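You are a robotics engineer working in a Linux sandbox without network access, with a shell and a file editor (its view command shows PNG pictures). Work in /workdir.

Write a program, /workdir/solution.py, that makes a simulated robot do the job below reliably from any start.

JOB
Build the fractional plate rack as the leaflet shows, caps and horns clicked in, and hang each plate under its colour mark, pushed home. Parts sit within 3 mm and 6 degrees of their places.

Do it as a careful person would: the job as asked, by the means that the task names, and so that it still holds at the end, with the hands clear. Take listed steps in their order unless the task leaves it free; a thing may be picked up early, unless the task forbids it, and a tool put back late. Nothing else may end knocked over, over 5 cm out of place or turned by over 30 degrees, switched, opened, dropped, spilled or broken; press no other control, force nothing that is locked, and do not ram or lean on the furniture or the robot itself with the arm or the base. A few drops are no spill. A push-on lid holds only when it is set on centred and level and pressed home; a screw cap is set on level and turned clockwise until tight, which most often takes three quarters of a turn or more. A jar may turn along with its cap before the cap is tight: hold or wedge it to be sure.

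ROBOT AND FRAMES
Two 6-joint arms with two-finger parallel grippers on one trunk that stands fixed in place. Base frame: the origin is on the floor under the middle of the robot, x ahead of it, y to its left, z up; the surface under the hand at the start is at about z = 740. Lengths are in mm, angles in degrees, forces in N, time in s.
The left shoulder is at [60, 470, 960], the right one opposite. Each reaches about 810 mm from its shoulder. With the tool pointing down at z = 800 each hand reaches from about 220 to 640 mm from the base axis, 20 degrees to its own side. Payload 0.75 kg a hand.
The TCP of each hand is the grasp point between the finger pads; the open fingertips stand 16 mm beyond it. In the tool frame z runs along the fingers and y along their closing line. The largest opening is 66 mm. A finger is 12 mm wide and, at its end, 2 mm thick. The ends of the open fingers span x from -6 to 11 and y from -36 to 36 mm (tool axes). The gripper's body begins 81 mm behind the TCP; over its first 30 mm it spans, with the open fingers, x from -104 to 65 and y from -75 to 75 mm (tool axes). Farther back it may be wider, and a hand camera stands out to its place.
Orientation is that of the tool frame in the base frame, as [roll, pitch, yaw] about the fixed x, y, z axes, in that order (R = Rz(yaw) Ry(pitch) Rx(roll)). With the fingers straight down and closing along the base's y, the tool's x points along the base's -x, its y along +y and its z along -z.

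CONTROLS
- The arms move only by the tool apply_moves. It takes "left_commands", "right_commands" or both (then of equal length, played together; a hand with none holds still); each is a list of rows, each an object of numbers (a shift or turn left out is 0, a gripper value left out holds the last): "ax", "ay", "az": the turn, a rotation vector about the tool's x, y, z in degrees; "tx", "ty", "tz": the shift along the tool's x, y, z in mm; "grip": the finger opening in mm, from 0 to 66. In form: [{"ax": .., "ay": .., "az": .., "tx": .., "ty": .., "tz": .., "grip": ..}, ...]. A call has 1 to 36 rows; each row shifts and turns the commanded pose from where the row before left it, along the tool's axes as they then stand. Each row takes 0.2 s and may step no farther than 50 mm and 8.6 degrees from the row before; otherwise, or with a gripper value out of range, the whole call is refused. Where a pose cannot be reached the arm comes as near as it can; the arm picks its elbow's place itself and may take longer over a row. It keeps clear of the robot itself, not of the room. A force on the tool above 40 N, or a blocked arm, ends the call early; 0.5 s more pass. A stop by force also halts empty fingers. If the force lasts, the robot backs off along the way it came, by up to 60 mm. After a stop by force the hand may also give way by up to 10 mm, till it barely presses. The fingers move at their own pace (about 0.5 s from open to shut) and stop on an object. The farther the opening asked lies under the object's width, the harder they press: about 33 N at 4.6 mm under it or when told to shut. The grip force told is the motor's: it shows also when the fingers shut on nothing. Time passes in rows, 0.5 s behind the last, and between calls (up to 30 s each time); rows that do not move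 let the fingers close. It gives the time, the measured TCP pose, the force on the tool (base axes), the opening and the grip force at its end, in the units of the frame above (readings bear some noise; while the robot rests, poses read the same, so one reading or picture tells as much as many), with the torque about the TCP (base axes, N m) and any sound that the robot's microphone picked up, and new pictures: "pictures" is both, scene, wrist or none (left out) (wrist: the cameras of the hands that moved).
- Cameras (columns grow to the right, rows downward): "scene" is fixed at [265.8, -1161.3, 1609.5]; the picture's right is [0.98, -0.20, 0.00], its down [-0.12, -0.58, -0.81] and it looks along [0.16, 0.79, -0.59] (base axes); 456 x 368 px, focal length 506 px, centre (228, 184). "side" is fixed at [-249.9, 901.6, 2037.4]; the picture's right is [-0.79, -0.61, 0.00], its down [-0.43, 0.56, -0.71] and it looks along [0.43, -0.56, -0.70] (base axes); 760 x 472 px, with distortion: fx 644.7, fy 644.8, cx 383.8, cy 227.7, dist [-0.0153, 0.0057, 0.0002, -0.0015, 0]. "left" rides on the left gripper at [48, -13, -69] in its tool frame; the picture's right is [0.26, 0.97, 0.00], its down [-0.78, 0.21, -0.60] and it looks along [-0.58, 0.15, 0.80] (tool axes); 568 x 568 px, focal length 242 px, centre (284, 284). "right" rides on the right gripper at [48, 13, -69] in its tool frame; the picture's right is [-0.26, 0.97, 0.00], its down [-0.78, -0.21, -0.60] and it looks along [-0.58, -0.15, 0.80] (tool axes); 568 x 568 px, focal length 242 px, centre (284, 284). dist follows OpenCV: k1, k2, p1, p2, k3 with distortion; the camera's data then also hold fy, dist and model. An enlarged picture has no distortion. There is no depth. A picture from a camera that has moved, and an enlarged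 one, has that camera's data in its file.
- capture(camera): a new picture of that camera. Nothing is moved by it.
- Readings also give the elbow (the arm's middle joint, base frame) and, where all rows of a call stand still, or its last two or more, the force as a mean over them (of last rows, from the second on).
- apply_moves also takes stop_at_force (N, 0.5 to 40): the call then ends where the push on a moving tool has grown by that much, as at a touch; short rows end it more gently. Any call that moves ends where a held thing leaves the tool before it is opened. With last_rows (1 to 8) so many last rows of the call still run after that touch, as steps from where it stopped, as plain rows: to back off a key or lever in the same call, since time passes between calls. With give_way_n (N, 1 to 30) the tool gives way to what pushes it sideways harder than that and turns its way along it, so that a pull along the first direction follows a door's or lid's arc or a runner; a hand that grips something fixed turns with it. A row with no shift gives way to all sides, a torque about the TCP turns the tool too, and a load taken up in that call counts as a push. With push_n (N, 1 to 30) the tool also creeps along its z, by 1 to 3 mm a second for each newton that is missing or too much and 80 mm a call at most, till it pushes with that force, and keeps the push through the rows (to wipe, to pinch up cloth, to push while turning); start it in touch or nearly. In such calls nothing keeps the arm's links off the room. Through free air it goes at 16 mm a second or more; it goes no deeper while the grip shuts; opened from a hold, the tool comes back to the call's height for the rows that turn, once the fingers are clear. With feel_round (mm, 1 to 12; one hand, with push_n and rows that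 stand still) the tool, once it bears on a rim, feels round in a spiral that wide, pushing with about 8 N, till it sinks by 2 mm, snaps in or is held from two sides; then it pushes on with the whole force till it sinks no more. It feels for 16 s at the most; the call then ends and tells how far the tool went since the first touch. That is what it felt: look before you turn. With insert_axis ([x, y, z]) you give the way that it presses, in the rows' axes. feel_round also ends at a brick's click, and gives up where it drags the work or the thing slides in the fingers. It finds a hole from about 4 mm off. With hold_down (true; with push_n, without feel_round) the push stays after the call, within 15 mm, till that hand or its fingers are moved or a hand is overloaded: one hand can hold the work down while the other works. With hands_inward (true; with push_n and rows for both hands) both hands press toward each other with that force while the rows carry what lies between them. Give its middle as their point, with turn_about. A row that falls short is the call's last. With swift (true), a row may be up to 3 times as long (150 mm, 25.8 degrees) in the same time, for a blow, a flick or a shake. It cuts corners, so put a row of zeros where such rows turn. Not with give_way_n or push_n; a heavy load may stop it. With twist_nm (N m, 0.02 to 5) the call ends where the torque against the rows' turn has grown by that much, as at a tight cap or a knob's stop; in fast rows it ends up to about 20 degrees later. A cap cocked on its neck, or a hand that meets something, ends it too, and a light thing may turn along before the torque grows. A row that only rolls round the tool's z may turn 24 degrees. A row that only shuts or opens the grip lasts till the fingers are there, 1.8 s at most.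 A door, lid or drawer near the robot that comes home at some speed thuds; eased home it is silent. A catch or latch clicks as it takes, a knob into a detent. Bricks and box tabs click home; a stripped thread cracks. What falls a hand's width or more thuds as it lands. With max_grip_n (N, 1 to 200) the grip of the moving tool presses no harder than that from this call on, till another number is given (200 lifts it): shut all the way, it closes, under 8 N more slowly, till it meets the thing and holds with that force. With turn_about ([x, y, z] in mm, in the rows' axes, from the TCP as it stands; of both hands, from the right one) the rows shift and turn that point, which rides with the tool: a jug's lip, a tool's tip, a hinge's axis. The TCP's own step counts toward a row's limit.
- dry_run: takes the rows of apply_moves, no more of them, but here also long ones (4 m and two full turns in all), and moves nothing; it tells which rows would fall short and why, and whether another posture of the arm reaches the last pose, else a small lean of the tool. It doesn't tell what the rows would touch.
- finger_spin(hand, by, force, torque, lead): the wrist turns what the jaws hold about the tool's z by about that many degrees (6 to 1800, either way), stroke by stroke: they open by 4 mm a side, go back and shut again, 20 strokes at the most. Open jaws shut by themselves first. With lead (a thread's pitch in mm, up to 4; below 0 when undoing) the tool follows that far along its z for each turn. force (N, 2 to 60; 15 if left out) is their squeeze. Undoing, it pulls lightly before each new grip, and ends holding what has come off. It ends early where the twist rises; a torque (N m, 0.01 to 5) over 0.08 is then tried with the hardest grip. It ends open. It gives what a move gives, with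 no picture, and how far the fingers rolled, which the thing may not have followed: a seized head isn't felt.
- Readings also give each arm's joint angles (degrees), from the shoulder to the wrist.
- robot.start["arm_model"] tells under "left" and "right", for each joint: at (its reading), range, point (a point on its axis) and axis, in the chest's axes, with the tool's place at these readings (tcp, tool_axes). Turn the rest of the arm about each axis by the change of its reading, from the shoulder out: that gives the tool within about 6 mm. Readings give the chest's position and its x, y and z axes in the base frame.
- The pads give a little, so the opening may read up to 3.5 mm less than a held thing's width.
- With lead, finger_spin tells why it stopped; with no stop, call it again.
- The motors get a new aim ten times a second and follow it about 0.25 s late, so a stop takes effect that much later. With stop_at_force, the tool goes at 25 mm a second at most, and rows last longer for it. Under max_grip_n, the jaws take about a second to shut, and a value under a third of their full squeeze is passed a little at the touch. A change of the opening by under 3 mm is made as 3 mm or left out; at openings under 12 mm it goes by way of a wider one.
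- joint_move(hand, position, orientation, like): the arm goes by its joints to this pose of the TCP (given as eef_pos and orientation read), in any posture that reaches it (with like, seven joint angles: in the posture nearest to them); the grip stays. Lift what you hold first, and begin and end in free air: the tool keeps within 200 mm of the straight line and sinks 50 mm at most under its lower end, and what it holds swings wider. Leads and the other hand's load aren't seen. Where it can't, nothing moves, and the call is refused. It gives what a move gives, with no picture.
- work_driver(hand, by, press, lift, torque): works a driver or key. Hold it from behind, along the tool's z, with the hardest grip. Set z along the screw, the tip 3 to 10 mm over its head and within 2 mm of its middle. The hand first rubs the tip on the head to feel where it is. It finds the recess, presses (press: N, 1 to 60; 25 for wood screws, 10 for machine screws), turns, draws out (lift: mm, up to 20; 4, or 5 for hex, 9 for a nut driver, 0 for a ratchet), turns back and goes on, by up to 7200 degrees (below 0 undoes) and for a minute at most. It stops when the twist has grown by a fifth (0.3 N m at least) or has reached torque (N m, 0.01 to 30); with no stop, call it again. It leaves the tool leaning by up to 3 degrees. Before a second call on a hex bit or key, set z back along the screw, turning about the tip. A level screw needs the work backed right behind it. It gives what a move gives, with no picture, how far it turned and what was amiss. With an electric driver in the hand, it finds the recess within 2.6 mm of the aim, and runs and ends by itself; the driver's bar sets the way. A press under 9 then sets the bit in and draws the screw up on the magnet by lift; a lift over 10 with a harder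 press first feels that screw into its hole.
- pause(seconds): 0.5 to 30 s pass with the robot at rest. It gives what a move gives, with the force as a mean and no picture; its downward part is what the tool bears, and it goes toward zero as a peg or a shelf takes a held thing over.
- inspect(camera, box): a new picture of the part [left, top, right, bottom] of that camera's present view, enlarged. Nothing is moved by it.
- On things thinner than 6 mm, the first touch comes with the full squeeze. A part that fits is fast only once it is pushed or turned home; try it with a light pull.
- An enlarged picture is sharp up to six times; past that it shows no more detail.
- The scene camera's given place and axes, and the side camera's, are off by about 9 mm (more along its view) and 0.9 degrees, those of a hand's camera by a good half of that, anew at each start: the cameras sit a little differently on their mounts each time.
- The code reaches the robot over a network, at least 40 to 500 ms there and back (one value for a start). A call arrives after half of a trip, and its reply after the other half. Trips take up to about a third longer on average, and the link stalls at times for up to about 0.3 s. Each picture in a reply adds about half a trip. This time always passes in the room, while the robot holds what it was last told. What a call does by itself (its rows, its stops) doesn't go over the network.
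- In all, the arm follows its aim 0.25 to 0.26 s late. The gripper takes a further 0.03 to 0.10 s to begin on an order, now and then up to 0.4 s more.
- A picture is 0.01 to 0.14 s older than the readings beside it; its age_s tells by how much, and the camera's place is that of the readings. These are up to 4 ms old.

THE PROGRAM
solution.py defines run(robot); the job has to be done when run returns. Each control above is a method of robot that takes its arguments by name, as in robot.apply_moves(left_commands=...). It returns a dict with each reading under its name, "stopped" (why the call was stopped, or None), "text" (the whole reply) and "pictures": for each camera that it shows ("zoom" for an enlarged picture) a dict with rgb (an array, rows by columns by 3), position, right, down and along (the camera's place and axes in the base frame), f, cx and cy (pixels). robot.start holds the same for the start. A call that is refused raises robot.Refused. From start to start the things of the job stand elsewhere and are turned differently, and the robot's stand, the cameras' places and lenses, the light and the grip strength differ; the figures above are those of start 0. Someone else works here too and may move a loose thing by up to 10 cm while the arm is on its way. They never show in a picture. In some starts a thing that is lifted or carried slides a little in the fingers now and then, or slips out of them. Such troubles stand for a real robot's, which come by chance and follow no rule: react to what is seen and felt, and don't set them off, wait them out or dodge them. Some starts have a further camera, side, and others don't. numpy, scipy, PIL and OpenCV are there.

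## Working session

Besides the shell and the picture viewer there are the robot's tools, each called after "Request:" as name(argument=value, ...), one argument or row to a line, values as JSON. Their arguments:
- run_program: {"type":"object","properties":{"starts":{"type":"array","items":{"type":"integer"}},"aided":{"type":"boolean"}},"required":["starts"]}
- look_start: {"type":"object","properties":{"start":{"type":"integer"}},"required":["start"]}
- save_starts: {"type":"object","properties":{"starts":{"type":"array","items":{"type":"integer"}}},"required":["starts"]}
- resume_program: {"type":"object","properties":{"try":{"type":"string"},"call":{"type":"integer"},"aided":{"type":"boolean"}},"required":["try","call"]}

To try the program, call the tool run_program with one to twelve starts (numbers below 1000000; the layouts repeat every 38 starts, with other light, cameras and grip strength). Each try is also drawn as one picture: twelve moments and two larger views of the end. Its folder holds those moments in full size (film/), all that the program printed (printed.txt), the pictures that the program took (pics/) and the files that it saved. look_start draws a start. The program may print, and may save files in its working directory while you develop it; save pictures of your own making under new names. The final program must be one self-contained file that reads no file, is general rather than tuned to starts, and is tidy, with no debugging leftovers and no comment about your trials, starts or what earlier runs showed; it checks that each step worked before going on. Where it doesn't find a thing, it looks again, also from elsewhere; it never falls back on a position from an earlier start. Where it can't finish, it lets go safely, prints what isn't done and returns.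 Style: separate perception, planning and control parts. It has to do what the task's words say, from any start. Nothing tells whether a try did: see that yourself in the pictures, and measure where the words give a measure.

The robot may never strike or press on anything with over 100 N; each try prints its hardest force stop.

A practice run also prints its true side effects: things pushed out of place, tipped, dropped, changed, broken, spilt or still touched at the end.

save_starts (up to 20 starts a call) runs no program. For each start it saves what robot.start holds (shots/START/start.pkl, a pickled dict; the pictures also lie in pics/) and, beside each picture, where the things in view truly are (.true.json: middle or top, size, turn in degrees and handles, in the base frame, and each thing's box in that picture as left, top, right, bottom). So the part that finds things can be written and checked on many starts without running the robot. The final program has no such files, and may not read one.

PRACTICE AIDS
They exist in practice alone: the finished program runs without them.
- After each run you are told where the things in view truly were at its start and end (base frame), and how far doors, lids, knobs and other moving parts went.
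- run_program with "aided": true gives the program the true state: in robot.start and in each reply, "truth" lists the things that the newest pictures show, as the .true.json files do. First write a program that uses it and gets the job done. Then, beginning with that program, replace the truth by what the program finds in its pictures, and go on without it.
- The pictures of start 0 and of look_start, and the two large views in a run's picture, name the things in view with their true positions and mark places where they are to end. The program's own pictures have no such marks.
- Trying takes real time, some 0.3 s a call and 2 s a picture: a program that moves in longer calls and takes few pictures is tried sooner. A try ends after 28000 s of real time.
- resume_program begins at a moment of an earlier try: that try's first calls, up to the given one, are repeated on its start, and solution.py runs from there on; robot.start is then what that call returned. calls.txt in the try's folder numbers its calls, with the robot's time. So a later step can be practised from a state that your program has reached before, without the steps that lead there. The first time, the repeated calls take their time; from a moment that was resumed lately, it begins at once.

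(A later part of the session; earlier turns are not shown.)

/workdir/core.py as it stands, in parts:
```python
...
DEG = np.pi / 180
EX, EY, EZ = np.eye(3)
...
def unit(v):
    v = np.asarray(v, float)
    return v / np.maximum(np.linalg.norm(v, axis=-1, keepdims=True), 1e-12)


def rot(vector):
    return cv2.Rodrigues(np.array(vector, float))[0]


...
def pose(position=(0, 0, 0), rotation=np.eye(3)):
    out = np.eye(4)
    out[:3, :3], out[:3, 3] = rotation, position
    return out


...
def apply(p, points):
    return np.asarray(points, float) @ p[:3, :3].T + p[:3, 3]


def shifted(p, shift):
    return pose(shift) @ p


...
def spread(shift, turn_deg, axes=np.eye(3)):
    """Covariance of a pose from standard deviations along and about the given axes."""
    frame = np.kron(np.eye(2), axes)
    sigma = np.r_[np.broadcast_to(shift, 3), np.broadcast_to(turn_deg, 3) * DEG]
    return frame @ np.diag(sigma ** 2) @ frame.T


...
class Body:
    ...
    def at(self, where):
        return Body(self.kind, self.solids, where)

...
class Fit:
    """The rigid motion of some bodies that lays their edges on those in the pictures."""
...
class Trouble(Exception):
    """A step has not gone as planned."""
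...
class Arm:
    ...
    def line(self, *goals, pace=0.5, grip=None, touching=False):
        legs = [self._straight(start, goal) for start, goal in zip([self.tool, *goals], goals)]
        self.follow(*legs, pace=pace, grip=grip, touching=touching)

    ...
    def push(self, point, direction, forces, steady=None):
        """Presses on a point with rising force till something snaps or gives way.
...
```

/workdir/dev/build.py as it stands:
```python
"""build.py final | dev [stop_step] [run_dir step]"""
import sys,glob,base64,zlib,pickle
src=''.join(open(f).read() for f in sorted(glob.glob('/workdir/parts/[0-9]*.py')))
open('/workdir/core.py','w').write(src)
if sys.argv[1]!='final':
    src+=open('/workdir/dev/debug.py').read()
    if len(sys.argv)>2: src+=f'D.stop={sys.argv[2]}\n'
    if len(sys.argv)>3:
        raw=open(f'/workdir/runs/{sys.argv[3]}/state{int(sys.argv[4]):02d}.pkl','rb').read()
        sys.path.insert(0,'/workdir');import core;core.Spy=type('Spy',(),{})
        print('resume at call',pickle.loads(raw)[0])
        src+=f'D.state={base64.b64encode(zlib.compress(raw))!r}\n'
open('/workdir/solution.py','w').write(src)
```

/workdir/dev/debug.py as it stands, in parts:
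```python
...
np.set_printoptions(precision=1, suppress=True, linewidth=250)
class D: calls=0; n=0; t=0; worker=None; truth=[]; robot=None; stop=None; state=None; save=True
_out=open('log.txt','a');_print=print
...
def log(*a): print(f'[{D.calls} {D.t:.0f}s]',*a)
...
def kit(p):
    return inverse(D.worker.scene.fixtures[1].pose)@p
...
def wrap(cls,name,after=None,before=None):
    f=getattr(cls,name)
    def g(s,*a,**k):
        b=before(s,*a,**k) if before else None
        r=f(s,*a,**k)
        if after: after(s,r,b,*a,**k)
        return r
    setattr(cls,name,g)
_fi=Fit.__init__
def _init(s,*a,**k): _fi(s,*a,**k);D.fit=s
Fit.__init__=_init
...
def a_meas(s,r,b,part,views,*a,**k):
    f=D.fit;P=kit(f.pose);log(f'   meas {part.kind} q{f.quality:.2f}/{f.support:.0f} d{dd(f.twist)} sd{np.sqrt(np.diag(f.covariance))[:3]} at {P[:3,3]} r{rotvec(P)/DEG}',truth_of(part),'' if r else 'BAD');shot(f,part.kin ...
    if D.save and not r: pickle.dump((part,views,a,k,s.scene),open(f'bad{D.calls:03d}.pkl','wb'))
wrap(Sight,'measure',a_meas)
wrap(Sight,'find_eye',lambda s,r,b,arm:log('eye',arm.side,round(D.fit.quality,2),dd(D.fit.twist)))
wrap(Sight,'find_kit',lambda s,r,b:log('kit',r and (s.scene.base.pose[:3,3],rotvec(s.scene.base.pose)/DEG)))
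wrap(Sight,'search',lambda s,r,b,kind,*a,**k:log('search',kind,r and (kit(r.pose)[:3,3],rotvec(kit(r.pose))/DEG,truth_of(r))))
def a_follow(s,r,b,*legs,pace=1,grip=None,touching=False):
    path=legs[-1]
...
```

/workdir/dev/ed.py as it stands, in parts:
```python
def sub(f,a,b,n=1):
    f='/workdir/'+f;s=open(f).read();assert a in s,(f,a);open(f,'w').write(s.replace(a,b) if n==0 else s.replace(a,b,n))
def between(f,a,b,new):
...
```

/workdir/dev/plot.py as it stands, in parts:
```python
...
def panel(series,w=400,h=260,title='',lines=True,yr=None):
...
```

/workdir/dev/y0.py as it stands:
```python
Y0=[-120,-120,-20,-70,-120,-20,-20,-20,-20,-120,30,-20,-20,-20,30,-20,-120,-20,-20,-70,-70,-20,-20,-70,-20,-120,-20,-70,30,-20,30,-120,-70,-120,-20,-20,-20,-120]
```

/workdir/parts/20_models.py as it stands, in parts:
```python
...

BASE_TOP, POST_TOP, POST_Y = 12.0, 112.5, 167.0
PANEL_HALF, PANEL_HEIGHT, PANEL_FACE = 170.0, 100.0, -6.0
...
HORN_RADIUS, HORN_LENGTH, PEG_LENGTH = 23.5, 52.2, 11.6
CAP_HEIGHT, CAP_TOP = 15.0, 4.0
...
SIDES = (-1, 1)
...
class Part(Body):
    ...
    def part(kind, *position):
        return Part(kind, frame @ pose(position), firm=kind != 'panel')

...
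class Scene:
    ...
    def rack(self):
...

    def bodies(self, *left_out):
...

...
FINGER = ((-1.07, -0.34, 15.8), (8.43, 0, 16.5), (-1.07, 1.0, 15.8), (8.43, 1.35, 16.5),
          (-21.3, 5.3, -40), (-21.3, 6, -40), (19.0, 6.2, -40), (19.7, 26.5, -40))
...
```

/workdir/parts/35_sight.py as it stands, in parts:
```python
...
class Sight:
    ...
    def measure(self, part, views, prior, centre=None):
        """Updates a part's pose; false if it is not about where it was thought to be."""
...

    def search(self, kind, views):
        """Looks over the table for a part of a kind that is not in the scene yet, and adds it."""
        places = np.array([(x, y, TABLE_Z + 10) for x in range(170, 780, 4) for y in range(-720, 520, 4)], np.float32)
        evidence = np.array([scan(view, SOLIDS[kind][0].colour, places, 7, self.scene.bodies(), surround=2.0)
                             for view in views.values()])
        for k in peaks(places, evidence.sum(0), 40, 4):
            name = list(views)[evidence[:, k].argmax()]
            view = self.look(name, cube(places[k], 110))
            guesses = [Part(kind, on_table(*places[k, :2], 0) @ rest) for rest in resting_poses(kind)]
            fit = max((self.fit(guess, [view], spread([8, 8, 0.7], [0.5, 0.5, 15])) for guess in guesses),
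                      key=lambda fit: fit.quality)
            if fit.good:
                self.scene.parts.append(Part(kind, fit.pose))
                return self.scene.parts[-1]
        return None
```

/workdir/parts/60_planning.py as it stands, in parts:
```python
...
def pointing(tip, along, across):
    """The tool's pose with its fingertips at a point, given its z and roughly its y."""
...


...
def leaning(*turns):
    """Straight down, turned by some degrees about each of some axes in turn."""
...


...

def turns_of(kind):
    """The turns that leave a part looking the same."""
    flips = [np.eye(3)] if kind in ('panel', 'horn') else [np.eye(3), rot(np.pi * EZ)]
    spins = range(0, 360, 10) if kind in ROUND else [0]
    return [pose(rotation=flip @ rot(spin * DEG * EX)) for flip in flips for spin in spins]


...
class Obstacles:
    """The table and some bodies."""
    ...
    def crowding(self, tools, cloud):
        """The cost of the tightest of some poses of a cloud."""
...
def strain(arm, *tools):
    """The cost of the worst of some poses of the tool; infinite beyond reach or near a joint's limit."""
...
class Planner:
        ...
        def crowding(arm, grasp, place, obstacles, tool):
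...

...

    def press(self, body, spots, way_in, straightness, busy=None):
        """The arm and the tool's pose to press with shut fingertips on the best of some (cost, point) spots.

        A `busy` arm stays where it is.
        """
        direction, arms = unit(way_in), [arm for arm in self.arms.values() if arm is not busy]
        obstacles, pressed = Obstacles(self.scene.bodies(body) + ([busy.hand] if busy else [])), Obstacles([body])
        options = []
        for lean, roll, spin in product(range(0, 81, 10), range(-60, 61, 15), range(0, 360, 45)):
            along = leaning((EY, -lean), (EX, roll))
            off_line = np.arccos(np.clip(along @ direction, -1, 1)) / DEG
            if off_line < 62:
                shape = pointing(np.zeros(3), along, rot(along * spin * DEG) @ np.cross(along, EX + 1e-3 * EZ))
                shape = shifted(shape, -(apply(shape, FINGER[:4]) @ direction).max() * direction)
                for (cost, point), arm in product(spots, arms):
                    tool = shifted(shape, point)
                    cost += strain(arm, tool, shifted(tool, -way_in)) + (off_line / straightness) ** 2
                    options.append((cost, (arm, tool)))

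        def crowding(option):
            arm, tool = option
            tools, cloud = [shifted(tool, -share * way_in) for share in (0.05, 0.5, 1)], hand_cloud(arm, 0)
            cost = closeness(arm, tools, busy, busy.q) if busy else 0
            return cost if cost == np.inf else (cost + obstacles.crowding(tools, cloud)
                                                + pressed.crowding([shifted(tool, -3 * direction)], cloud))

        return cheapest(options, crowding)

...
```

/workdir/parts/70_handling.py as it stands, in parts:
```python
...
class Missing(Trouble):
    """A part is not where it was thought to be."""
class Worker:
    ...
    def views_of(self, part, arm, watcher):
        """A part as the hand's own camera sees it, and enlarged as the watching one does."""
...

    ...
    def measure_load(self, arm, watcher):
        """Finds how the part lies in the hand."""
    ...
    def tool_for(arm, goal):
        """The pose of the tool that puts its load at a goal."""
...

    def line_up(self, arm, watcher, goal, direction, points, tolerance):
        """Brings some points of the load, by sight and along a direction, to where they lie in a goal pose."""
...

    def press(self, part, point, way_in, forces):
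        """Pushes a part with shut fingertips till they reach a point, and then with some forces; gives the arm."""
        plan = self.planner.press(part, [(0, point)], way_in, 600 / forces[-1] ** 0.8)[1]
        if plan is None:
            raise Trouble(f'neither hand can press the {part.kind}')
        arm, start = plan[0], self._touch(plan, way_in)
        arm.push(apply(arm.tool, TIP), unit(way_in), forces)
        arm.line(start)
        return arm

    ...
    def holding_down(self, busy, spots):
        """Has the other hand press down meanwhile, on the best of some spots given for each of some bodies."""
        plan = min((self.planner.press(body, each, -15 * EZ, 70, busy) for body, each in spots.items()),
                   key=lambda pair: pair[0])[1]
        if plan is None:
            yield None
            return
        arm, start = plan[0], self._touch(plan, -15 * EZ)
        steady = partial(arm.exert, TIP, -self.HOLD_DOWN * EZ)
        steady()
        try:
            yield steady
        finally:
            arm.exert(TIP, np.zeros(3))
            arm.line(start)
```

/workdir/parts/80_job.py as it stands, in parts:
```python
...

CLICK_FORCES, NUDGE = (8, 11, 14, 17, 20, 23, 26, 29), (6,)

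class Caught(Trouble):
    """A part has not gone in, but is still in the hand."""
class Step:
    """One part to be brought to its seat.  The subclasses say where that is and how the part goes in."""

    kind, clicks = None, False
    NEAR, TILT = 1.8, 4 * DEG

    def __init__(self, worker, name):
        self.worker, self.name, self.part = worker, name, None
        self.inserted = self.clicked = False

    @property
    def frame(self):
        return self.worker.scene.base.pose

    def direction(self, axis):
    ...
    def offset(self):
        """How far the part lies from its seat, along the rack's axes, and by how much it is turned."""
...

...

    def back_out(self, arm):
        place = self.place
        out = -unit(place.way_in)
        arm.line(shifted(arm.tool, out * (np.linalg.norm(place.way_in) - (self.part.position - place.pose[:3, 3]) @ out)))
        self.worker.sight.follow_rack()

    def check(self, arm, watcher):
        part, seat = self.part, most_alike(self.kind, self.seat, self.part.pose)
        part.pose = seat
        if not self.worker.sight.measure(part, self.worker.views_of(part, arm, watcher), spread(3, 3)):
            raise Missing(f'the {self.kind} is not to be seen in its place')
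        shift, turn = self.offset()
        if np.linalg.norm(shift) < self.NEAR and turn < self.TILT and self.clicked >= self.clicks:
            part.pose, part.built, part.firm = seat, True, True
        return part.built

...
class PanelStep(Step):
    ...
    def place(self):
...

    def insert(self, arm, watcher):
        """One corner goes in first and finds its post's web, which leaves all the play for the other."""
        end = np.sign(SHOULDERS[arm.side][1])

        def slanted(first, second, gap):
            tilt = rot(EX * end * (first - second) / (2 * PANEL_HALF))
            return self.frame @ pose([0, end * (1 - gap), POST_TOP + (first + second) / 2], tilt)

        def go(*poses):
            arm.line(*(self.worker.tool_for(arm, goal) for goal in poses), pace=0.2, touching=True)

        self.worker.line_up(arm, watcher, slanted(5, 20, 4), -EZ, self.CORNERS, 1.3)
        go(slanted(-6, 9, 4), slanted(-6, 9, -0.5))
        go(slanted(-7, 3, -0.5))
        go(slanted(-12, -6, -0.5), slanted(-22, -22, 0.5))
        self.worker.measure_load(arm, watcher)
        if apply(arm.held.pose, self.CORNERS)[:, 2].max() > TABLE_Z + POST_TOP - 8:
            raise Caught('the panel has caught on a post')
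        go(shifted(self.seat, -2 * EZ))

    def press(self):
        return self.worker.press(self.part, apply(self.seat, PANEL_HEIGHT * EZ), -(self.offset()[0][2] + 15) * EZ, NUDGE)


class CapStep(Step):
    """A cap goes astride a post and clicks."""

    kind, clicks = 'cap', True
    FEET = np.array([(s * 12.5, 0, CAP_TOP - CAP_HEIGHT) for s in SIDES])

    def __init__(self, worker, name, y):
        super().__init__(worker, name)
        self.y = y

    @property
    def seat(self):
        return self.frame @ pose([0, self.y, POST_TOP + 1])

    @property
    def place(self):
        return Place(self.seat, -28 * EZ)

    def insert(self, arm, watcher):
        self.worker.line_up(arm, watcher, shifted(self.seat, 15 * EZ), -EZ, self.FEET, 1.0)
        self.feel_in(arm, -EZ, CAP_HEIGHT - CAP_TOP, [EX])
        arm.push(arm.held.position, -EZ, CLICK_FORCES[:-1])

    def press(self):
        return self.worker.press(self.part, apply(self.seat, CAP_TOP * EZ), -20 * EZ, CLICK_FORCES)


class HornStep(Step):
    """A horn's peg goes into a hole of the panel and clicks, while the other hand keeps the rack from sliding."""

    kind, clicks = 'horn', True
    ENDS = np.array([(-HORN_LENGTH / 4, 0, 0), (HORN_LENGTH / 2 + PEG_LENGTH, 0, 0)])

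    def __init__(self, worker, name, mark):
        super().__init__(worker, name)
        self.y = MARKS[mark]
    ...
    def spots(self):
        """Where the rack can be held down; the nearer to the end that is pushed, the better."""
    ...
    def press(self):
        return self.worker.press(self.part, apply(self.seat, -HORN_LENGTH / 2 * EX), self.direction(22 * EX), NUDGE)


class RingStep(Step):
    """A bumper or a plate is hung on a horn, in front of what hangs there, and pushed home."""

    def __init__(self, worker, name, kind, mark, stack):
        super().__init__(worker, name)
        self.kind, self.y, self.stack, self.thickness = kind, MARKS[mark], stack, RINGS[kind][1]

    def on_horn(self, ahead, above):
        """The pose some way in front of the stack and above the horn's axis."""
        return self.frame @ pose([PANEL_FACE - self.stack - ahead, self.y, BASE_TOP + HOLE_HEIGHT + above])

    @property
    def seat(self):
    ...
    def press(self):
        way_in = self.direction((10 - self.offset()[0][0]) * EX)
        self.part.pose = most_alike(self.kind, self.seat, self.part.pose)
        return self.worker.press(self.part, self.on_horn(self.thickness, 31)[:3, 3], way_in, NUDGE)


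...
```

```bash
cd /workdir && cat > /tmp/e1.py <<'EOF'
from ed import *
f='parts/80_job.py'
between(f,"    def insert(self, arm, watcher):\n        self.worker.line_up(arm, watcher, shifted(self.seat, 15 * EZ)","class HornStep",'''    def slanted(self, tilt, gap, height):
        """The pose that has the near leg's foot some way before the post and above its top."""
        foot = pose([-POST_HALF - gap, self.y, POST_TOP + height], rot(-tilt * DEG * EY))
        return self.frame @ foot @ pose(-self.FEET[0])

    def insert(self, arm, watcher):
        """The near leg goes down first and finds the post, which leaves all the play for the far one."""
        self.worker.line_up(arm, watcher, self.slanted(18, 3.5, 4), -EZ, self.FEET, 1.5)
        self.lead(arm, self.slanted(18, 3.5, -4.5), self.slanted(18, -1.5, -4.5))
        self.lead(arm, self.slanted(8, -1.5, -5.5), self.slanted(0, 1, -8))
        for force in self.FORCES:
            self.worker.measure_load(arm, watcher)
            if self.offset()[0][2] > 6:
                raise Caught('the cap has caught on the post')
            self.centre(arm)
            arm.push(self.part.position, -EZ, [force])
            if 'snap' in self.worker.link.sounds:
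                return

    def centre(self, arm):
        """Sets the cap down on the middle of the post, since nothing guides it along the panel."""
        aim = shifted(self.seat, -0.5 * EZ)
        for _ in range(5):
            self.lead(arm, shifted(aim, 4 * EZ), aim)
            aside = self.offset()[0][1]
            if abs(aside) < 0.8:
                return
            aim = shifted(aim, self.direction(-0.5 * aside * EY))

    def press(self):
        top = apply(self.seat, CAP_TOP * EZ)
        return self.worker.press(self.part, touches([(0, top)], -EZ, 40), -20 * EZ, self.FORCES[1:])


''')
sub(f,"    FEET = np.array([(s * 12.5, 0, CAP_TOP - CAP_HEIGHT) for s in SIDES])\n","    FEET = np.array([(s * 12.5, 0, CAP_TOP - CAP_HEIGHT) for s in SIDES])\n    FORCES = (20, 25, 28)\n")
sub(f,"    def back_out(self, arm):",'''    def lead(self, arm, *poses):
        """Leads the held part slowly through some poses, in which it may touch the rack."""
        arm.line(*(self.worker.tool_for(arm, goal) for goal in poses), pace=0.2, touching=True)

    def back_out(self, arm):''')
between(f,"        def go(*poses):","        self.worker.line_up(arm, watcher, slanted(5, 20, 4)","")
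sub(f,"        go(","        self.lead(arm, ",0)
sub(f,"        return self.worker.press(self.part, apply(self.seat, PANEL_HEIGHT * EZ), -(self.offset()[0][2] + 15) * EZ, NUDGE)",
"""        top = apply(self.seat, PANEL_HEIGHT * EZ)
        return self.worker.press(self.part, touches([(0, top)], -EZ, 140), -(self.offset()[0][2] + 15) * EZ, NUDGE)""")
sub(f,"        return self.worker.press(self.part, apply(self.seat, -HORN_LENGTH / 2 * EX), self.direction(22 * EX), NUDGE)",
"""        nose, inward = apply(self.seat, -HORN_LENGTH / 2 * EX), self.direction(EX)
        return self.worker.press(self.part, touches([(0, nose)], inward, 140), 22 * inward, NUDGE)""")
sub(f,"        return self.worker.press(self.part, self.on_horn(self.thickness, 31)[:3, 3], way_in, NUDGE)",
"        return self.worker.press(self.part, touches_along_horn(self.on_horn(self.thickness, 0)), way_in, NUDGE)")
sub(f,"CLICK_FORCES, NUDGE = (8, 11, 14, 17, 20, 23, 26, 29), (6,)","CLICK_FORCES, NUDGE = (12, 17, 21, 25, 29), (6, 8)")
sub(f,'''        part.pose = seat
        if not self.worker.sight.measure(part, self.worker.views_of(part, arm, watcher), spread(3, 3)):
            raise Missing(f'the {self.kind} is not to be seen in its place')
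''','''        part.pose = seat
        guesses = [shifted(seat, -back * unit(self.place.way_in)) for back in self.SHORT]
        if not self.worker.sight.locate(part, guesses, self.worker.views_of(part, arm, watcher), spread(2, 3)):
            raise Missing(f'the {self.kind} is not to be seen in its place')
''')
sub(f,"    NEAR, TILT = 1.8, 4 * DEG\n","    NEAR, TILT = 1.8, 4 * DEG\n    SHORT = (0, 5, 10)\n")
sub(f,'''in front of what hangs there, and pushed home."""
''','''in front of what hangs there, and pushed home."""

    SHORT = (-4, 0, 4, 8, 13, 18, 24)
''')
f='parts/20_models.py'
sub(f,"BASE_TOP, POST_TOP, POST_Y = 12.0, 112.5, 167.0","BASE_TOP, POST_TOP, POST_Y, POST_HALF = 12.0, 112.5, 167.0, 11.5")
f='parts/35_sight.py'
sub(f,"    def search(self, kind, views):",'''    def locate(self, part, guesses, views, prior):
        """Updates a part's pose from the best of some guesses at it; false if none of them fits."""
        others = self.scene.bodies(part)
        fits = [Fit(views, [part.at(guess)], guess[:3, 3], prior, others) for guess in guesses]
        fit = max(fits, key=lambda fit: (fit.good, fit.score - 0.5 * fit.support))
        if fit.good:
            part.pose = fit.pose
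        return fit.good

    def search(self, kind, views):''')
f='parts/60_planning.py'
between(f,"    def press(self, body, spots","        def crowding(option):",'''    def press(self, body, tools, way_in, busy=None):
        """The cost, the arm and the best of some (cost, pose) of the tool to press on a body with shut fingertips.

        A `busy` arm stays where it is.
        """
        direction, arms = unit(way_in), [arm for arm in self.arms.values() if arm is not busy]
        obstacles, pressed = Obstacles(self.scene.bodies(body) + ([busy.hand] if busy else [])), Obstacles([body])
        options = [(cost + strain(arm, tool, shifted(tool, -way_in)), (arm, tool))
                   for (cost, tool), arm in product(tools, arms)]

''')
sub(f,"def turns_of(kind):",'''def touches(spots, direction, straightness):
    """The (cost, pose) of the tool in which its shut fingertips press in a direction on some (cost, point) spots."""
    tools = []
    for lean, roll, spin in product(range(0, 81, 10), range(-60, 61, 15), range(0, 360, 45)):
        along = leaning((EY, -lean), (EX, roll))
        off_line = np.arccos(np.clip(along @ direction, -1, 1)) / DEG
        if off_line < 62:
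            shape = pointing(np.zeros(3), along, rot(along * spin * DEG) @ np.cross(along, EX + 1e-3 * EZ))
            shape = shifted(shape, -(apply(shape, FINGER[:4]) @ direction).max() * direction)
            tools += [(cost + (off_line / straightness) ** 2, shifted(shape, point)) for cost, point in spots]
    return tools


def touches_along_horn(face):
    """The (cost, pose) of the tool in which its shut fingertips, just above a horn, press on a ring's face."""
    return [((roll / 25) ** 2 + ((lean - 40) / 15) ** 2, face @ pose(rotation=rot(roll * DEG * EX))
             @ pointing([-1, 0, HORN_RADIUS + 3], leaning((EY, -lean), (EZ, turn)), s * EX))
            for roll in range(-45, 46, 15) for lean in (30, 35, 40, 45) for turn in (0,) for s in SIDES]


def turns_of(kind):''')
f='parts/70_handling.py'
between(f,"    def press(self, part, point","        if plan is None:\n            raise Trouble(f'neither",'''    def press(self, part, tools, way_in, forces):
        """Pushes a part with shut fingertips to the best of some poses, and then with some forces; gives the arm."""
        plan = self.planner.press(part, tools, way_in)[1]
''')
sub(f,"self.planner.press(body, each, -15 * EZ, 70, busy) for body, each in spots.items()),\n                   key","self.planner.press(body, touches(each, -EZ, 70), -15 * EZ, busy)\n                    for body, each in spots.items()), key")
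f='dev/debug.py'
sub(f,"wrap(Sight,'measure',a_meas)","""wrap(Sight,'measure',a_meas)
def a_loc(s,r,b,part,guesses,views,*a,**k):
    fits=D.fits[-len(guesses):];D.fit=max(fits,key=lambda fit:(fit.good,fit.score-.5*fit.support))
    log('   guesses',*[f'{f.score-.5*f.support:.0f}@{kit(f.pose)[0,3]:.1f},{kit(f.pose)[2,3]:.0f}' for f in fits[:9]]);a_meas(s,r,b,part,views,*a,**k)
wrap(Sight,'locate',a_loc)""")
sub(f,"_fi(s,*a,**k);D.fit=s","_fi(s,*a,**k);D.fit=s;D.fits=D.fits[-40:]+[s]")
sub(f,"class D: calls=0;","class D: fits=[]; calls=0;")
EOF
./py /tmp/e1.py && cat dev/ed.py && cat dev/plan.py
```

```text
def sub(f,a,b,n=1):
    f='/workdir/'+f;s=open(f).read();assert a in s,(f,a);open(f,'w').write(s.replace(a,b) if n==0 else s.replace(a,b,n))
def between(f,a,b,new):
    f='/workdir/'+f;s=open(f).read();i=s.index(a);j=s.index(b,i) if b else len(s);open(f,'w').write(s[:i]+new+s[j:])
from g import *
from y0 import Y0
import time,json,glob
class R: pass
def setup(s):
    r=R();r.start=pickle.load(open(f'/workdir/shots/{s}/start.pkl','rb'));w=Worker(r)
    sc=Scene(pose([490,Y0[s],740]));T={}
    for f in glob.glob(f'/workdir/shots/{s}/**/*.true.json',recursive=True):
        j=json.load(open(f))
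        for t in (j if isinstance(j,list) else j.get('things',j)): T[(t['name'],tuple(round(x) for x in t['centre']))]=t
    for t in T.values():
        if 'cap' in t['name']: sc.parts.append(Part('cap',on_table(*t['centre'][:2],t['yaw']*DEG,11)))
        if 'panel' in t['name'] and t['tilt']==90: sc.parts[0].pose=on_table(*t['centre'][:2],(t['yaw']+90)*DEG,t['centre'][2]-790)
    w.scene=w.sight.scene=sc;w.planner=Planner(sc,w.arms)
    for a in w.arms.values(): a.q=w.rest_posture(a)
    return w
def qs(arm,T): return ','.join(str(int(round(v))) for v in arm.calibration.joints(T)[2:]/DEG)+'z'+','.join(f'{v:.1f}' for v in T[:3,2])
def show(t):
    if t.arm is None: return 'NONE'
    return f'{t.cost:.1f} {t.arm.side[0]} w{t.grasp.width:.0f} '+' '.join(qs(t.arm,T) for T in t.tools)
def hold(part,t):
    a=t.arm;a.q=a.calibration.joints(t.tools[0]);a.opening=t.grasp.width;a.take(part,t.grasp);return a
def dry(s,upto=19,verbose=True):
    w=setup(s);pl=w.planner;job=Job(w);out=[]
    for k,st in enumerate(job.steps[:upto]):
        t0=time.time();free=[p for p in w.scene.parts if p.kind==st.kind and not p.built]
        t,part=min(((pl.transfer(p,[place_of(p),st.place]),p) for p in free),key=lambda x:x[0].cost);txt=show(t)
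        if not t.arm:
            t,part=min(((pl.transfer(p,[place_of(p)]),p) for p in free),key=lambda x:x[0].cost);txt='pick '+show(t)
            if t.arm:
                a=hold(part,t)
                if st.kind in RINGS:
                    q,t=pl.handover(a,a.twin,st.place);txt+=' HANDOVER '+(qs(a,a.calibration.tool(q)) if q is not None else '')+' > '+show(t)
                else:
                    p=pl.stopover(a,st.place);t=NO_TRANSFER
                    if p: txt+=f' STOPOVER {p.pose[:2,3]} '+show(pl.placing(a,p));part.pose=p.pose;t=pl.transfer(part,[place_of(part),st.place])
                    txt+=' > '+show(t)
                a.held=None
        st.part=part
        if t.arm and st.kind=='horn':
            a=t.arm;a.opening=47;a.q=a.calibration.joints(shifted(t.tools[-1],[-15,0,0]));part.pose=shifted(st.seat,[-15,0,0])
            c,p=min((pl.press(b,e,-15*EZ,70,a) for b,e in st.spots().items()),key=lambda x:x[0])
            txt+=' BRACE '+(f'{c:.1f} {(apply(p[1],TIP)-w.scene.base.position).round()} {qs(*p)} gap{arms_gap(p[0],[p[0].calibration.joints(p[1])],a,a.q,True):.0f}' if p else 'NONE')
        part.pose=st.seat;part.built=True
        if st.kind in RINGS and (st.stack<9 or st.kind=='white'):
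            c,p=pl.press(part,[(0,st.on_horn(st.thickness,31)[:3,3])],28*EX,600/6**.8);txt+=' PRESS '+(f'{c:.1f} {p[0].side[0]} {qs(*p)}' if p else 'NONE')
        if verbose or 'NONE' in txt or 'OVER' in txt: print(' ',s,k,st.kind,txt,f'{time.time()-t0:.0f}s',flush=True)
if __name__=='__main__':
    for s in sys.argv[1:]: print('start',s,Y0[int(s)]);dry(int(s))
```

```bash
cd /workdir && cat > /tmp/e2.py <<'EOF'
from ed import *
f='parts/60_planning.py'
sub(f,"leaning((EY, -lean), (EZ, turn)), s * EX))","leaning((EY, -lean)), s * EX))")
sub(f," for turn in (0,) for s in SIDES]"," for s in SIDES]")
f='dev/plan.py'
sub(f,"pl.press(b,e,-15*EZ,70,a)","pl.press(b,touches(e,-EZ,70),-15*EZ,a)")
sub(f,"pl.press(part,[(0,st.on_horn(st.thickness,31)[:3,3])],28*EX,600/6**.8)","pl.press(part,touches_along_horn(st.on_horn(st.thickness,0)),28*EX)")
EOF
./py /tmp/e2.py && ./py dev/build.py dev 19 && (./py dev/plan.py 0 | grep 'PRESS\|NONE' & ./py dev/plan.py 10 | grep 'PRESS\|NONE' ; wait)
```

```text
  0 6 bumper 0.9 r w8 113,23,55,54z0.0,0.3,-0.9 52,16,64,-51z0.0,0.3,-0.9 PRESS 0.4 r 64,-43,54,-8z0.6,0.0,-0.8 0s
  0 7 bumper 0.2 r w8 105,23,58,58z0.0,0.3,-0.9 74,9,62,-56z0.0,0.2,-1.0 PRESS 0.4 r 92,-43,40,-9z0.6,0.0,-0.8 0s
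  0 8 bumper 0.2 r w8 96,22,61,61z0.0,0.3,-0.9 87,0,63,-59z0.0,0.0,-1.0 PRESS 0.9 r 110,-38,30,-22z0.5,0.0,-0.9 0s
  0 9 orange 0.4 l w4 81,0,63,46z0.0,-0.0,-1.0 63,-27,53,60z0.0,-0.5,-0.9 PRESS 0.4 r 65,-44,54,-8z0.6,0.0,-0.8 1s
  0 13 teal 3.1 l w6 81,-9,58,57z0.0,-0.2,-1.0 33,-31,56,53z0.0,-0.6,-0.8 PRESS 0.4 r 93,-44,40,-8z0.6,0.0,-0.8 1s
  0 17 white pick 0.1 l w10 85,0,63,64z0.0,0.0,-1.0 HANDOVER 85,-7,50,38z0.2,-0.4,-0.9 > 4.5 r w10 106,108,55,34z-0.0,1.0,-0.2 107,53,51,68z0.0,0.6,-0.8 PRESS 0.9 r 112,-39,30,-20z0.5,0.0,-0.9 2s
  0 18 white pick 0.5 l w10 68,-20,61,69z0.0,-0.3,-0.9 HANDOVER 85,-7,50,38z0.2,-0.4,-0.9 > 5.5 r w10 104,97,44,46z0.0,0.9,-0.4 102,24,50,98z0.0,0.3,-0.9 PRESS 0.9 r 114,-40,30,-18z0.5,0.0,-0.9 1s
  10 6 bumper pick 0.1 r w8 114,0,48,-73z0.0,0.0,-1.0 HANDOVER 85,7,50,-38z0.2,0.4,-0.9 > 1.4 l w8 106,-99,46,-42z0.0,-0.9,-0.4 67,0,72,50z0.0,-0.0,-1.0 PRESS 0.5 l 97,45,38,9z0.6,0.0,-0.8 2s
  10 7 bumper 1.3 r w8 106,0,51,-75z-0.0,-0.0,-1.0 57,26,55,122z0.0,0.5,-0.9 PRESS 0.4 l 68,37,52,14z0.6,0.0,-0.8 0s
  10 8 bumper 0.2 r w8 97,0,55,-75z0.0,0.0,-1.0 65,8,66,-52z0.0,0.2,-1.0 PRESS 0.4 r 83,-41,45,-11z0.6,0.0,-0.8 0s
  10 9 orange 0.1 l w4 107,0,52,63z0.0,0.0,-1.0 71,0,70,50z0.0,0.0,-1.0 PRESS 0.5 l 98,45,38,8z0.6,0.0,-0.8 1s
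  10 13 teal 0.3 l w6 99,0,56,65z0.0,0.0,-1.0 65,-17,59,55z0.0,-0.3,-0.9 PRESS 0.4 l 69,38,52,13z0.6,0.0,-0.8 1s
  10 17 white 1.6 l w10 86,-23,58,89z0.0,-0.3,-0.9 53,-36,49,62z0.0,-0.6,-0.8 PRESS 0.4 r 85,-41,45,-9z0.6,0.0,-0.8 0s
  10 18 white 1.9 l w10 100,-24,58,-74z-0.0,-0.3,-0.9 58,-38,46,-115z-0.0,-0.6,-0.8 PRESS 0.4 r 87,-42,45,-8z0.6,0.0,-0.8 0s
```

Request:
run_program(
  starts=[0,2,3,10],
  aided=true,
)

```text
start 0: the program ran to its end; ended at 1319 s after 638 calls; force stops 0; side effects: none; picture: runs/020_start0/film.png
truly, at the start (base frame, mm): plywood back panel middle [595.0, -120.0, 796.0], turned -90.0 degrees; rubber bumper middle [415.0, -512.0, 779.0], turned -90.0 degrees; orange eighth-kilo plate middle [415.0, 143.0, 788.0], turned -90.0 degrees; orange eighth-kilo plate middle [487.0, 143.0, 788.0], turned -90.0 degrees; orange eighth-kilo plate middle [451.0, 263.0, 788.0], turned -90.0 degrees; orange eighth-kilo plate middle [523.0, 263.0, 788.0], turned -90.0 degrees; rubber bumper middle [451.0, -512.0, 779.0], turned -90.0 degrees; teal quarter-kilo plate middle [451.0, 142.0, 792.0], turned -90.0 degrees; teal quarter-kilo plate middle [559.0, 142.0, 792.0], turned -90.0 degrees; teal quarter-kilo plate middle [415.0, 262.0, 792.0], turned -90.0 degrees; teal quarter-kilo plate middle [559.0, 262.0, 792.0], turned -90.0 degrees; rubber bumper middle [487.0, -512.0, 779.0], turned -90.0 degrees; white half-kilo plate middle [523.0, 142.0, 796.0], turned -90.0 degrees; white half-kilo plate middle [487.0, 262.0, 796.0], turned -90.0 degrees; channel cap middle [454.0, -352.0, 747.0], turned -42.0 degrees; channel cap middle [667.0, -331.0, 747.0], turned -62.0 degrees
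truly, at the end (base frame, mm): plywood back panel middle [490.0, -120.0, 802.0], turned -90.0 degrees; rubber bumper middle [480.0, -8.0, 807.0], turned 91.0 degrees; orange eighth-kilo plate middle [474.0, -9.0, 806.0], turned -90.0 degrees; orange eighth-kilo plate middle [466.0, -9.0, 806.0], turned -90.0 degrees; orange eighth-kilo plate middle [470.0, -8.0, 806.0], turned -90.0 degrees; orange eighth-kilo plate middle [462.0, -8.0, 806.0], turned -90.0 degrees; rubber bumper middle [480.0, -120.0, 807.0], turned 90.0 degrees; teal quarter-kilo plate middle [473.0, -120.0, 806.0], turned -90.0 degrees; teal quarter-kilo plate middle [455.0, -120.0, 806.0], turned 88.0 degrees; teal quarter-kilo plate middle [467.0, -120.0, 806.0], turned -90.0 degrees; teal quarter-kilo plate middle [461.0, -120.0, 806.0], turned -90.0 degrees; rubber bumper middle [480.0, -232.0, 807.0], turned 90.0 degrees; white half-kilo plate middle [461.0, -232.0, 806.0], turned 92.0 degrees; white half-kilo plate middle [471.0, -232.0, 806.0], turned -91.0 degrees; channel cap middle [490.0, 47.0, 850.0], turned -90.0 degrees; channel cap middle [490.0, -287.0, 850.0], turned -90.0 degrees

start 2: the program ran to its end; ended at 415 s after 233 calls; force stops 0; side effects: pr horn1 is still touched; pr horn1 does not stay where it was left; picture: runs/020_start2/film.png
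truly, at the start (base frame, mm): plywood back panel middle [595.0, -20.0, 796.0], turned -90.0 degrees; rubber bumper middle [415.0, -412.0, 779.0], turned -90.0 degrees; orange eighth-kilo plate middle [415.0, 243.0, 788.0], turned -90.0 degrees; orange eighth-kilo plate middle [487.0, 243.0, 788.0], turned -90.0 degrees; orange eighth-kilo plate middle [451.0, 363.0, 788.0], turned -90.0 degrees; orange eighth-kilo plate middle [523.0, 363.0, 788.0], turned -90.0 degrees; rubber bumper middle [451.0, -412.0, 779.0], turned -90.0 degrees; teal quarter-kilo plate middle [451.0, 242.0, 792.0], turned -90.0 degrees; teal quarter-kilo plate middle [559.0, 242.0, 792.0], turned -90.0 degrees; teal quarter-kilo plate middle [415.0, 362.0, 792.0], turned -90.0 degrees; teal quarter-kilo plate middle [559.0, 362.0, 792.0], turned -90.0 degrees; rubber bumper middle [487.0, -411.0, 779.0], turned -90.0 degrees; white half-kilo plate middle [523.0, 242.0, 796.0], turned -90.0 degrees; white half-kilo plate middle [487.0, 362.0, 796.0], turned -90.0 degrees; channel cap middle [327.0, -202.0, 747.0], turned 48.0 degrees; channel cap middle [484.0, -283.0, 747.0], turned 16.0 degrees
truly, at the end (base frame, mm): plywood back panel middle [489.0, -19.0, 802.0], turned -90.0 degrees; rubber bumper middle [415.0, -412.0, 779.0], turned -90.0 degrees; orange eighth-kilo plate middle [415.0, 243.0, 788.0], turned -90.0 degrees; orange eighth-kilo plate middle [487.0, 243.0, 788.0], turned -90.0 degrees; orange eighth-kilo plate middle [451.0, 363.0, 788.0], turned -90.0 degrees; orange eighth-kilo plate middle [523.0, 363.0, 788.0], turned -90.0 degrees; rubber bumper middle [451.0, -412.0, 779.0], turned -90.0 degrees; teal quarter-kilo plate middle [451.0, 242.0, 792.0], turned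 -90.0 degrees; teal quarter-kilo plate middle [559.0, 242.0, 792.0], turned -90.0 degrees; teal quarter-kilo plate middle [415.0, 362.0, 792.0], turned -90.0 degrees; teal quarter-kilo plate middle [559.0, 362.0, 792.0], turned -90.0 degrees; rubber bumper middle [487.0, -411.0, 779.0], turned -90.0 degrees; white half-kilo plate middle [523.0, 242.0, 796.0], turned -90.0 degrees; white half-kilo plate middle [487.0, 362.0, 796.0], turned -90.0 degrees; channel cap middle [490.0, -187.0, 850.0], turned 91.0 degrees; channel cap middle [490.0, 147.0, 850.0], turned 90.0 degrees
CRASH Trouble('the right arm cannot follow the line') 233

start 3: the program ran to its end; ended at 618 s after 349 calls; force stops 0; side effects: none; picture: runs/020_start3/film.png
truly, at the start (base frame, mm): plywood back panel middle [595.0, -70.0, 796.0], turned -90.0 degrees; rubber bumper middle [415.0, -462.0, 779.0], turned -90.0 degrees; orange eighth-kilo plate middle [415.0, 193.0, 788.0], turned -90.0 degrees; orange eighth-kilo plate middle [487.0, 193.0, 788.0], turned -90.0 degrees; orange eighth-kilo plate middle [451.0, 313.0, 788.0], turned -90.0 degrees; orange eighth-kilo plate middle [523.0, 313.0, 788.0], turned -90.0 degrees; rubber bumper middle [451.0, -462.0, 779.0], turned -90.0 degrees; teal quarter-kilo plate middle [451.0, 192.0, 792.0], turned -90.0 degrees; teal quarter-kilo plate middle [559.0, 192.0, 792.0], turned -90.0 degrees; teal quarter-kilo plate middle [415.0, 312.0, 792.0], turned -90.0 degrees; teal quarter-kilo plate middle [559.0, 312.0, 792.0], turned -90.0 degrees; rubber bumper middle [487.0, -462.0, 779.0], turned -90.0 degrees; white half-kilo plate middle [523.0, 192.0, 796.0], turned -90.0 degrees; white half-kilo plate middle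 [487.0, 312.0, 796.0], turned -90.0 degrees; channel cap middle [244.0, -345.0, 747.0], turned -81.0 degrees; channel cap middle [353.0, -195.0, 747.0], turned -163.0 degrees
truly, at the end (base frame, mm): plywood back panel middle [490.0, -69.0, 802.0], turned -90.0 degrees; rubber bumper middle [480.0, 43.0, 807.0], turned -90.0 degrees; orange eighth-kilo plate middle [415.0, 193.0, 788.0], turned -90.0 degrees; orange eighth-kilo plate middle [487.0, 193.0, 788.0], turned -90.0 degrees; orange eighth-kilo plate middle [451.0, 313.0, 788.0], turned -90.0 degrees; orange eighth-kilo plate middle [523.0, 313.0, 788.0], turned -90.0 degrees; rubber bumper middle [480.0, -69.0, 807.0], turned 90.0 degrees; teal quarter-kilo plate middle [451.0, 192.0, 792.0], turned -90.0 degrees; teal quarter-kilo plate middle [559.0, 192.0, 792.0], turned -90.0 degrees; teal quarter-kilo plate middle [415.0, 312.0, 792.0], turned -90.0 degrees; teal quarter-kilo plate middle [559.0, 312.0, 792.0], turned -90.0 degrees; rubber bumper middle [480.0, -181.0, 807.0], turned 90.0 degrees; white half-kilo plate middle [523.0, 192.0, 796.0], turned -90.0 degrees; white half-kilo plate middle [487.0, 312.0, 796.0], turned -90.0 degrees; channel cap middle [490.0, -237.0, 850.0], turned -90.0 degrees; channel cap middle [490.0, 97.0, 850.0], turned -91.0 degrees
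CRASH Trouble('the bumper under the white mark could not be put in') 349

start 10: the program ran to its end; ended at 397 s after 243 calls; force stops 1, the hardest at 40 N; side effects: pr horn0 is still touched; pr bumper0 is still touched; picture: runs/020_start10/film.png
truly, at the start (base frame, mm): plywood back panel middle [595.0, 30.0, 796.0], turned -90.0 degrees; rubber bumper middle [415.0, -362.0, 779.0], turned -90.0 degrees; orange eighth-kilo plate middle [415.0, 293.0, 788.0], turned -90.0 degrees; orange eighth-kilo plate middle [487.0, 293.0, 788.0], turned -90.0 degrees; orange eighth-kilo plate middle [451.0, 413.0, 788.0], turned -90.0 degrees; orange eighth-kilo plate middle [523.0, 413.0, 788.0], turned -90.0 degrees; rubber bumper middle [451.0, -362.0, 779.0], turned -90.0 degrees; teal quarter-kilo plate middle [451.0, 292.0, 792.0], turned -90.0 degrees; teal quarter-kilo plate middle [559.0, 292.0, 792.0], turned -90.0 degrees; teal quarter-kilo plate middle [415.0, 412.0, 792.0], turned -90.0 degrees; teal quarter-kilo plate middle [559.0, 412.0, 792.0], turned -90.0 degrees; rubber bumper middle [487.0, -361.0, 779.0], turned -90.0 degrees; white half-kilo plate middle [523.0, 292.0, 796.0], turned -90.0 degrees; white half-kilo plate middle [487.0, 412.0, 796.0], turned -90.0 degrees; channel cap middle [325.0, -221.0, 747.0], turned 142.0 degrees; channel cap middle [429.0, -254.0, 747.0], turned -170.0 degrees
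truly, at the end (base frame, mm): plywood back panel middle [490.0, 29.0, 802.0], turned -90.0 degrees; rubber bumper middle [432.0, 139.0, 809.0], turned -131.0 degrees; orange eighth-kilo plate middle [415.0, 293.0, 788.0], turned -90.0 degrees; orange eighth-kilo plate middle [487.0, 293.0, 788.0], turned -90.0 degrees; orange eighth-kilo plate middle [451.0, 413.0, 788.0], turned -90.0 degrees; orange eighth-kilo plate middle [523.0, 413.0, 788.0], turned -90.0 degrees; rubber bumper middle [451.0, -362.0, 779.0], turned -90.0 degrees; teal quarter-kilo plate middle [451.0, 292.0, 792.0], turned -90.0 degrees; teal quarter-kilo plate middle [559.0, 292.0, 792.0], turned -90.0 degrees; teal quarter-kilo plate middle [415.0, 412.0, 792.0], turned -90.0 degrees; teal quarter-kilo plate middle [559.0, 412.0, 792.0], turned -90.0 degrees; rubber bumper middle [487.0, -361.0, 779.0], turned -90.0 degrees; white half-kilo plate middle [523.0, 292.0, 796.0], turned -90.0 degrees; white half-kilo plate middle [487.0, 412.0, 796.0], turned -90.0 degrees; channel cap middle [490.0, -137.0, 850.0], turned -89.0 degrees; channel cap middle [490.0, 197.0, 850.0], turned -91.0 degrees
CRASH Trouble('the left arm stopped in row 6 (left hand): the force on the tool passed its limit at 40 N (the readings are from after the stop); the command 243
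```

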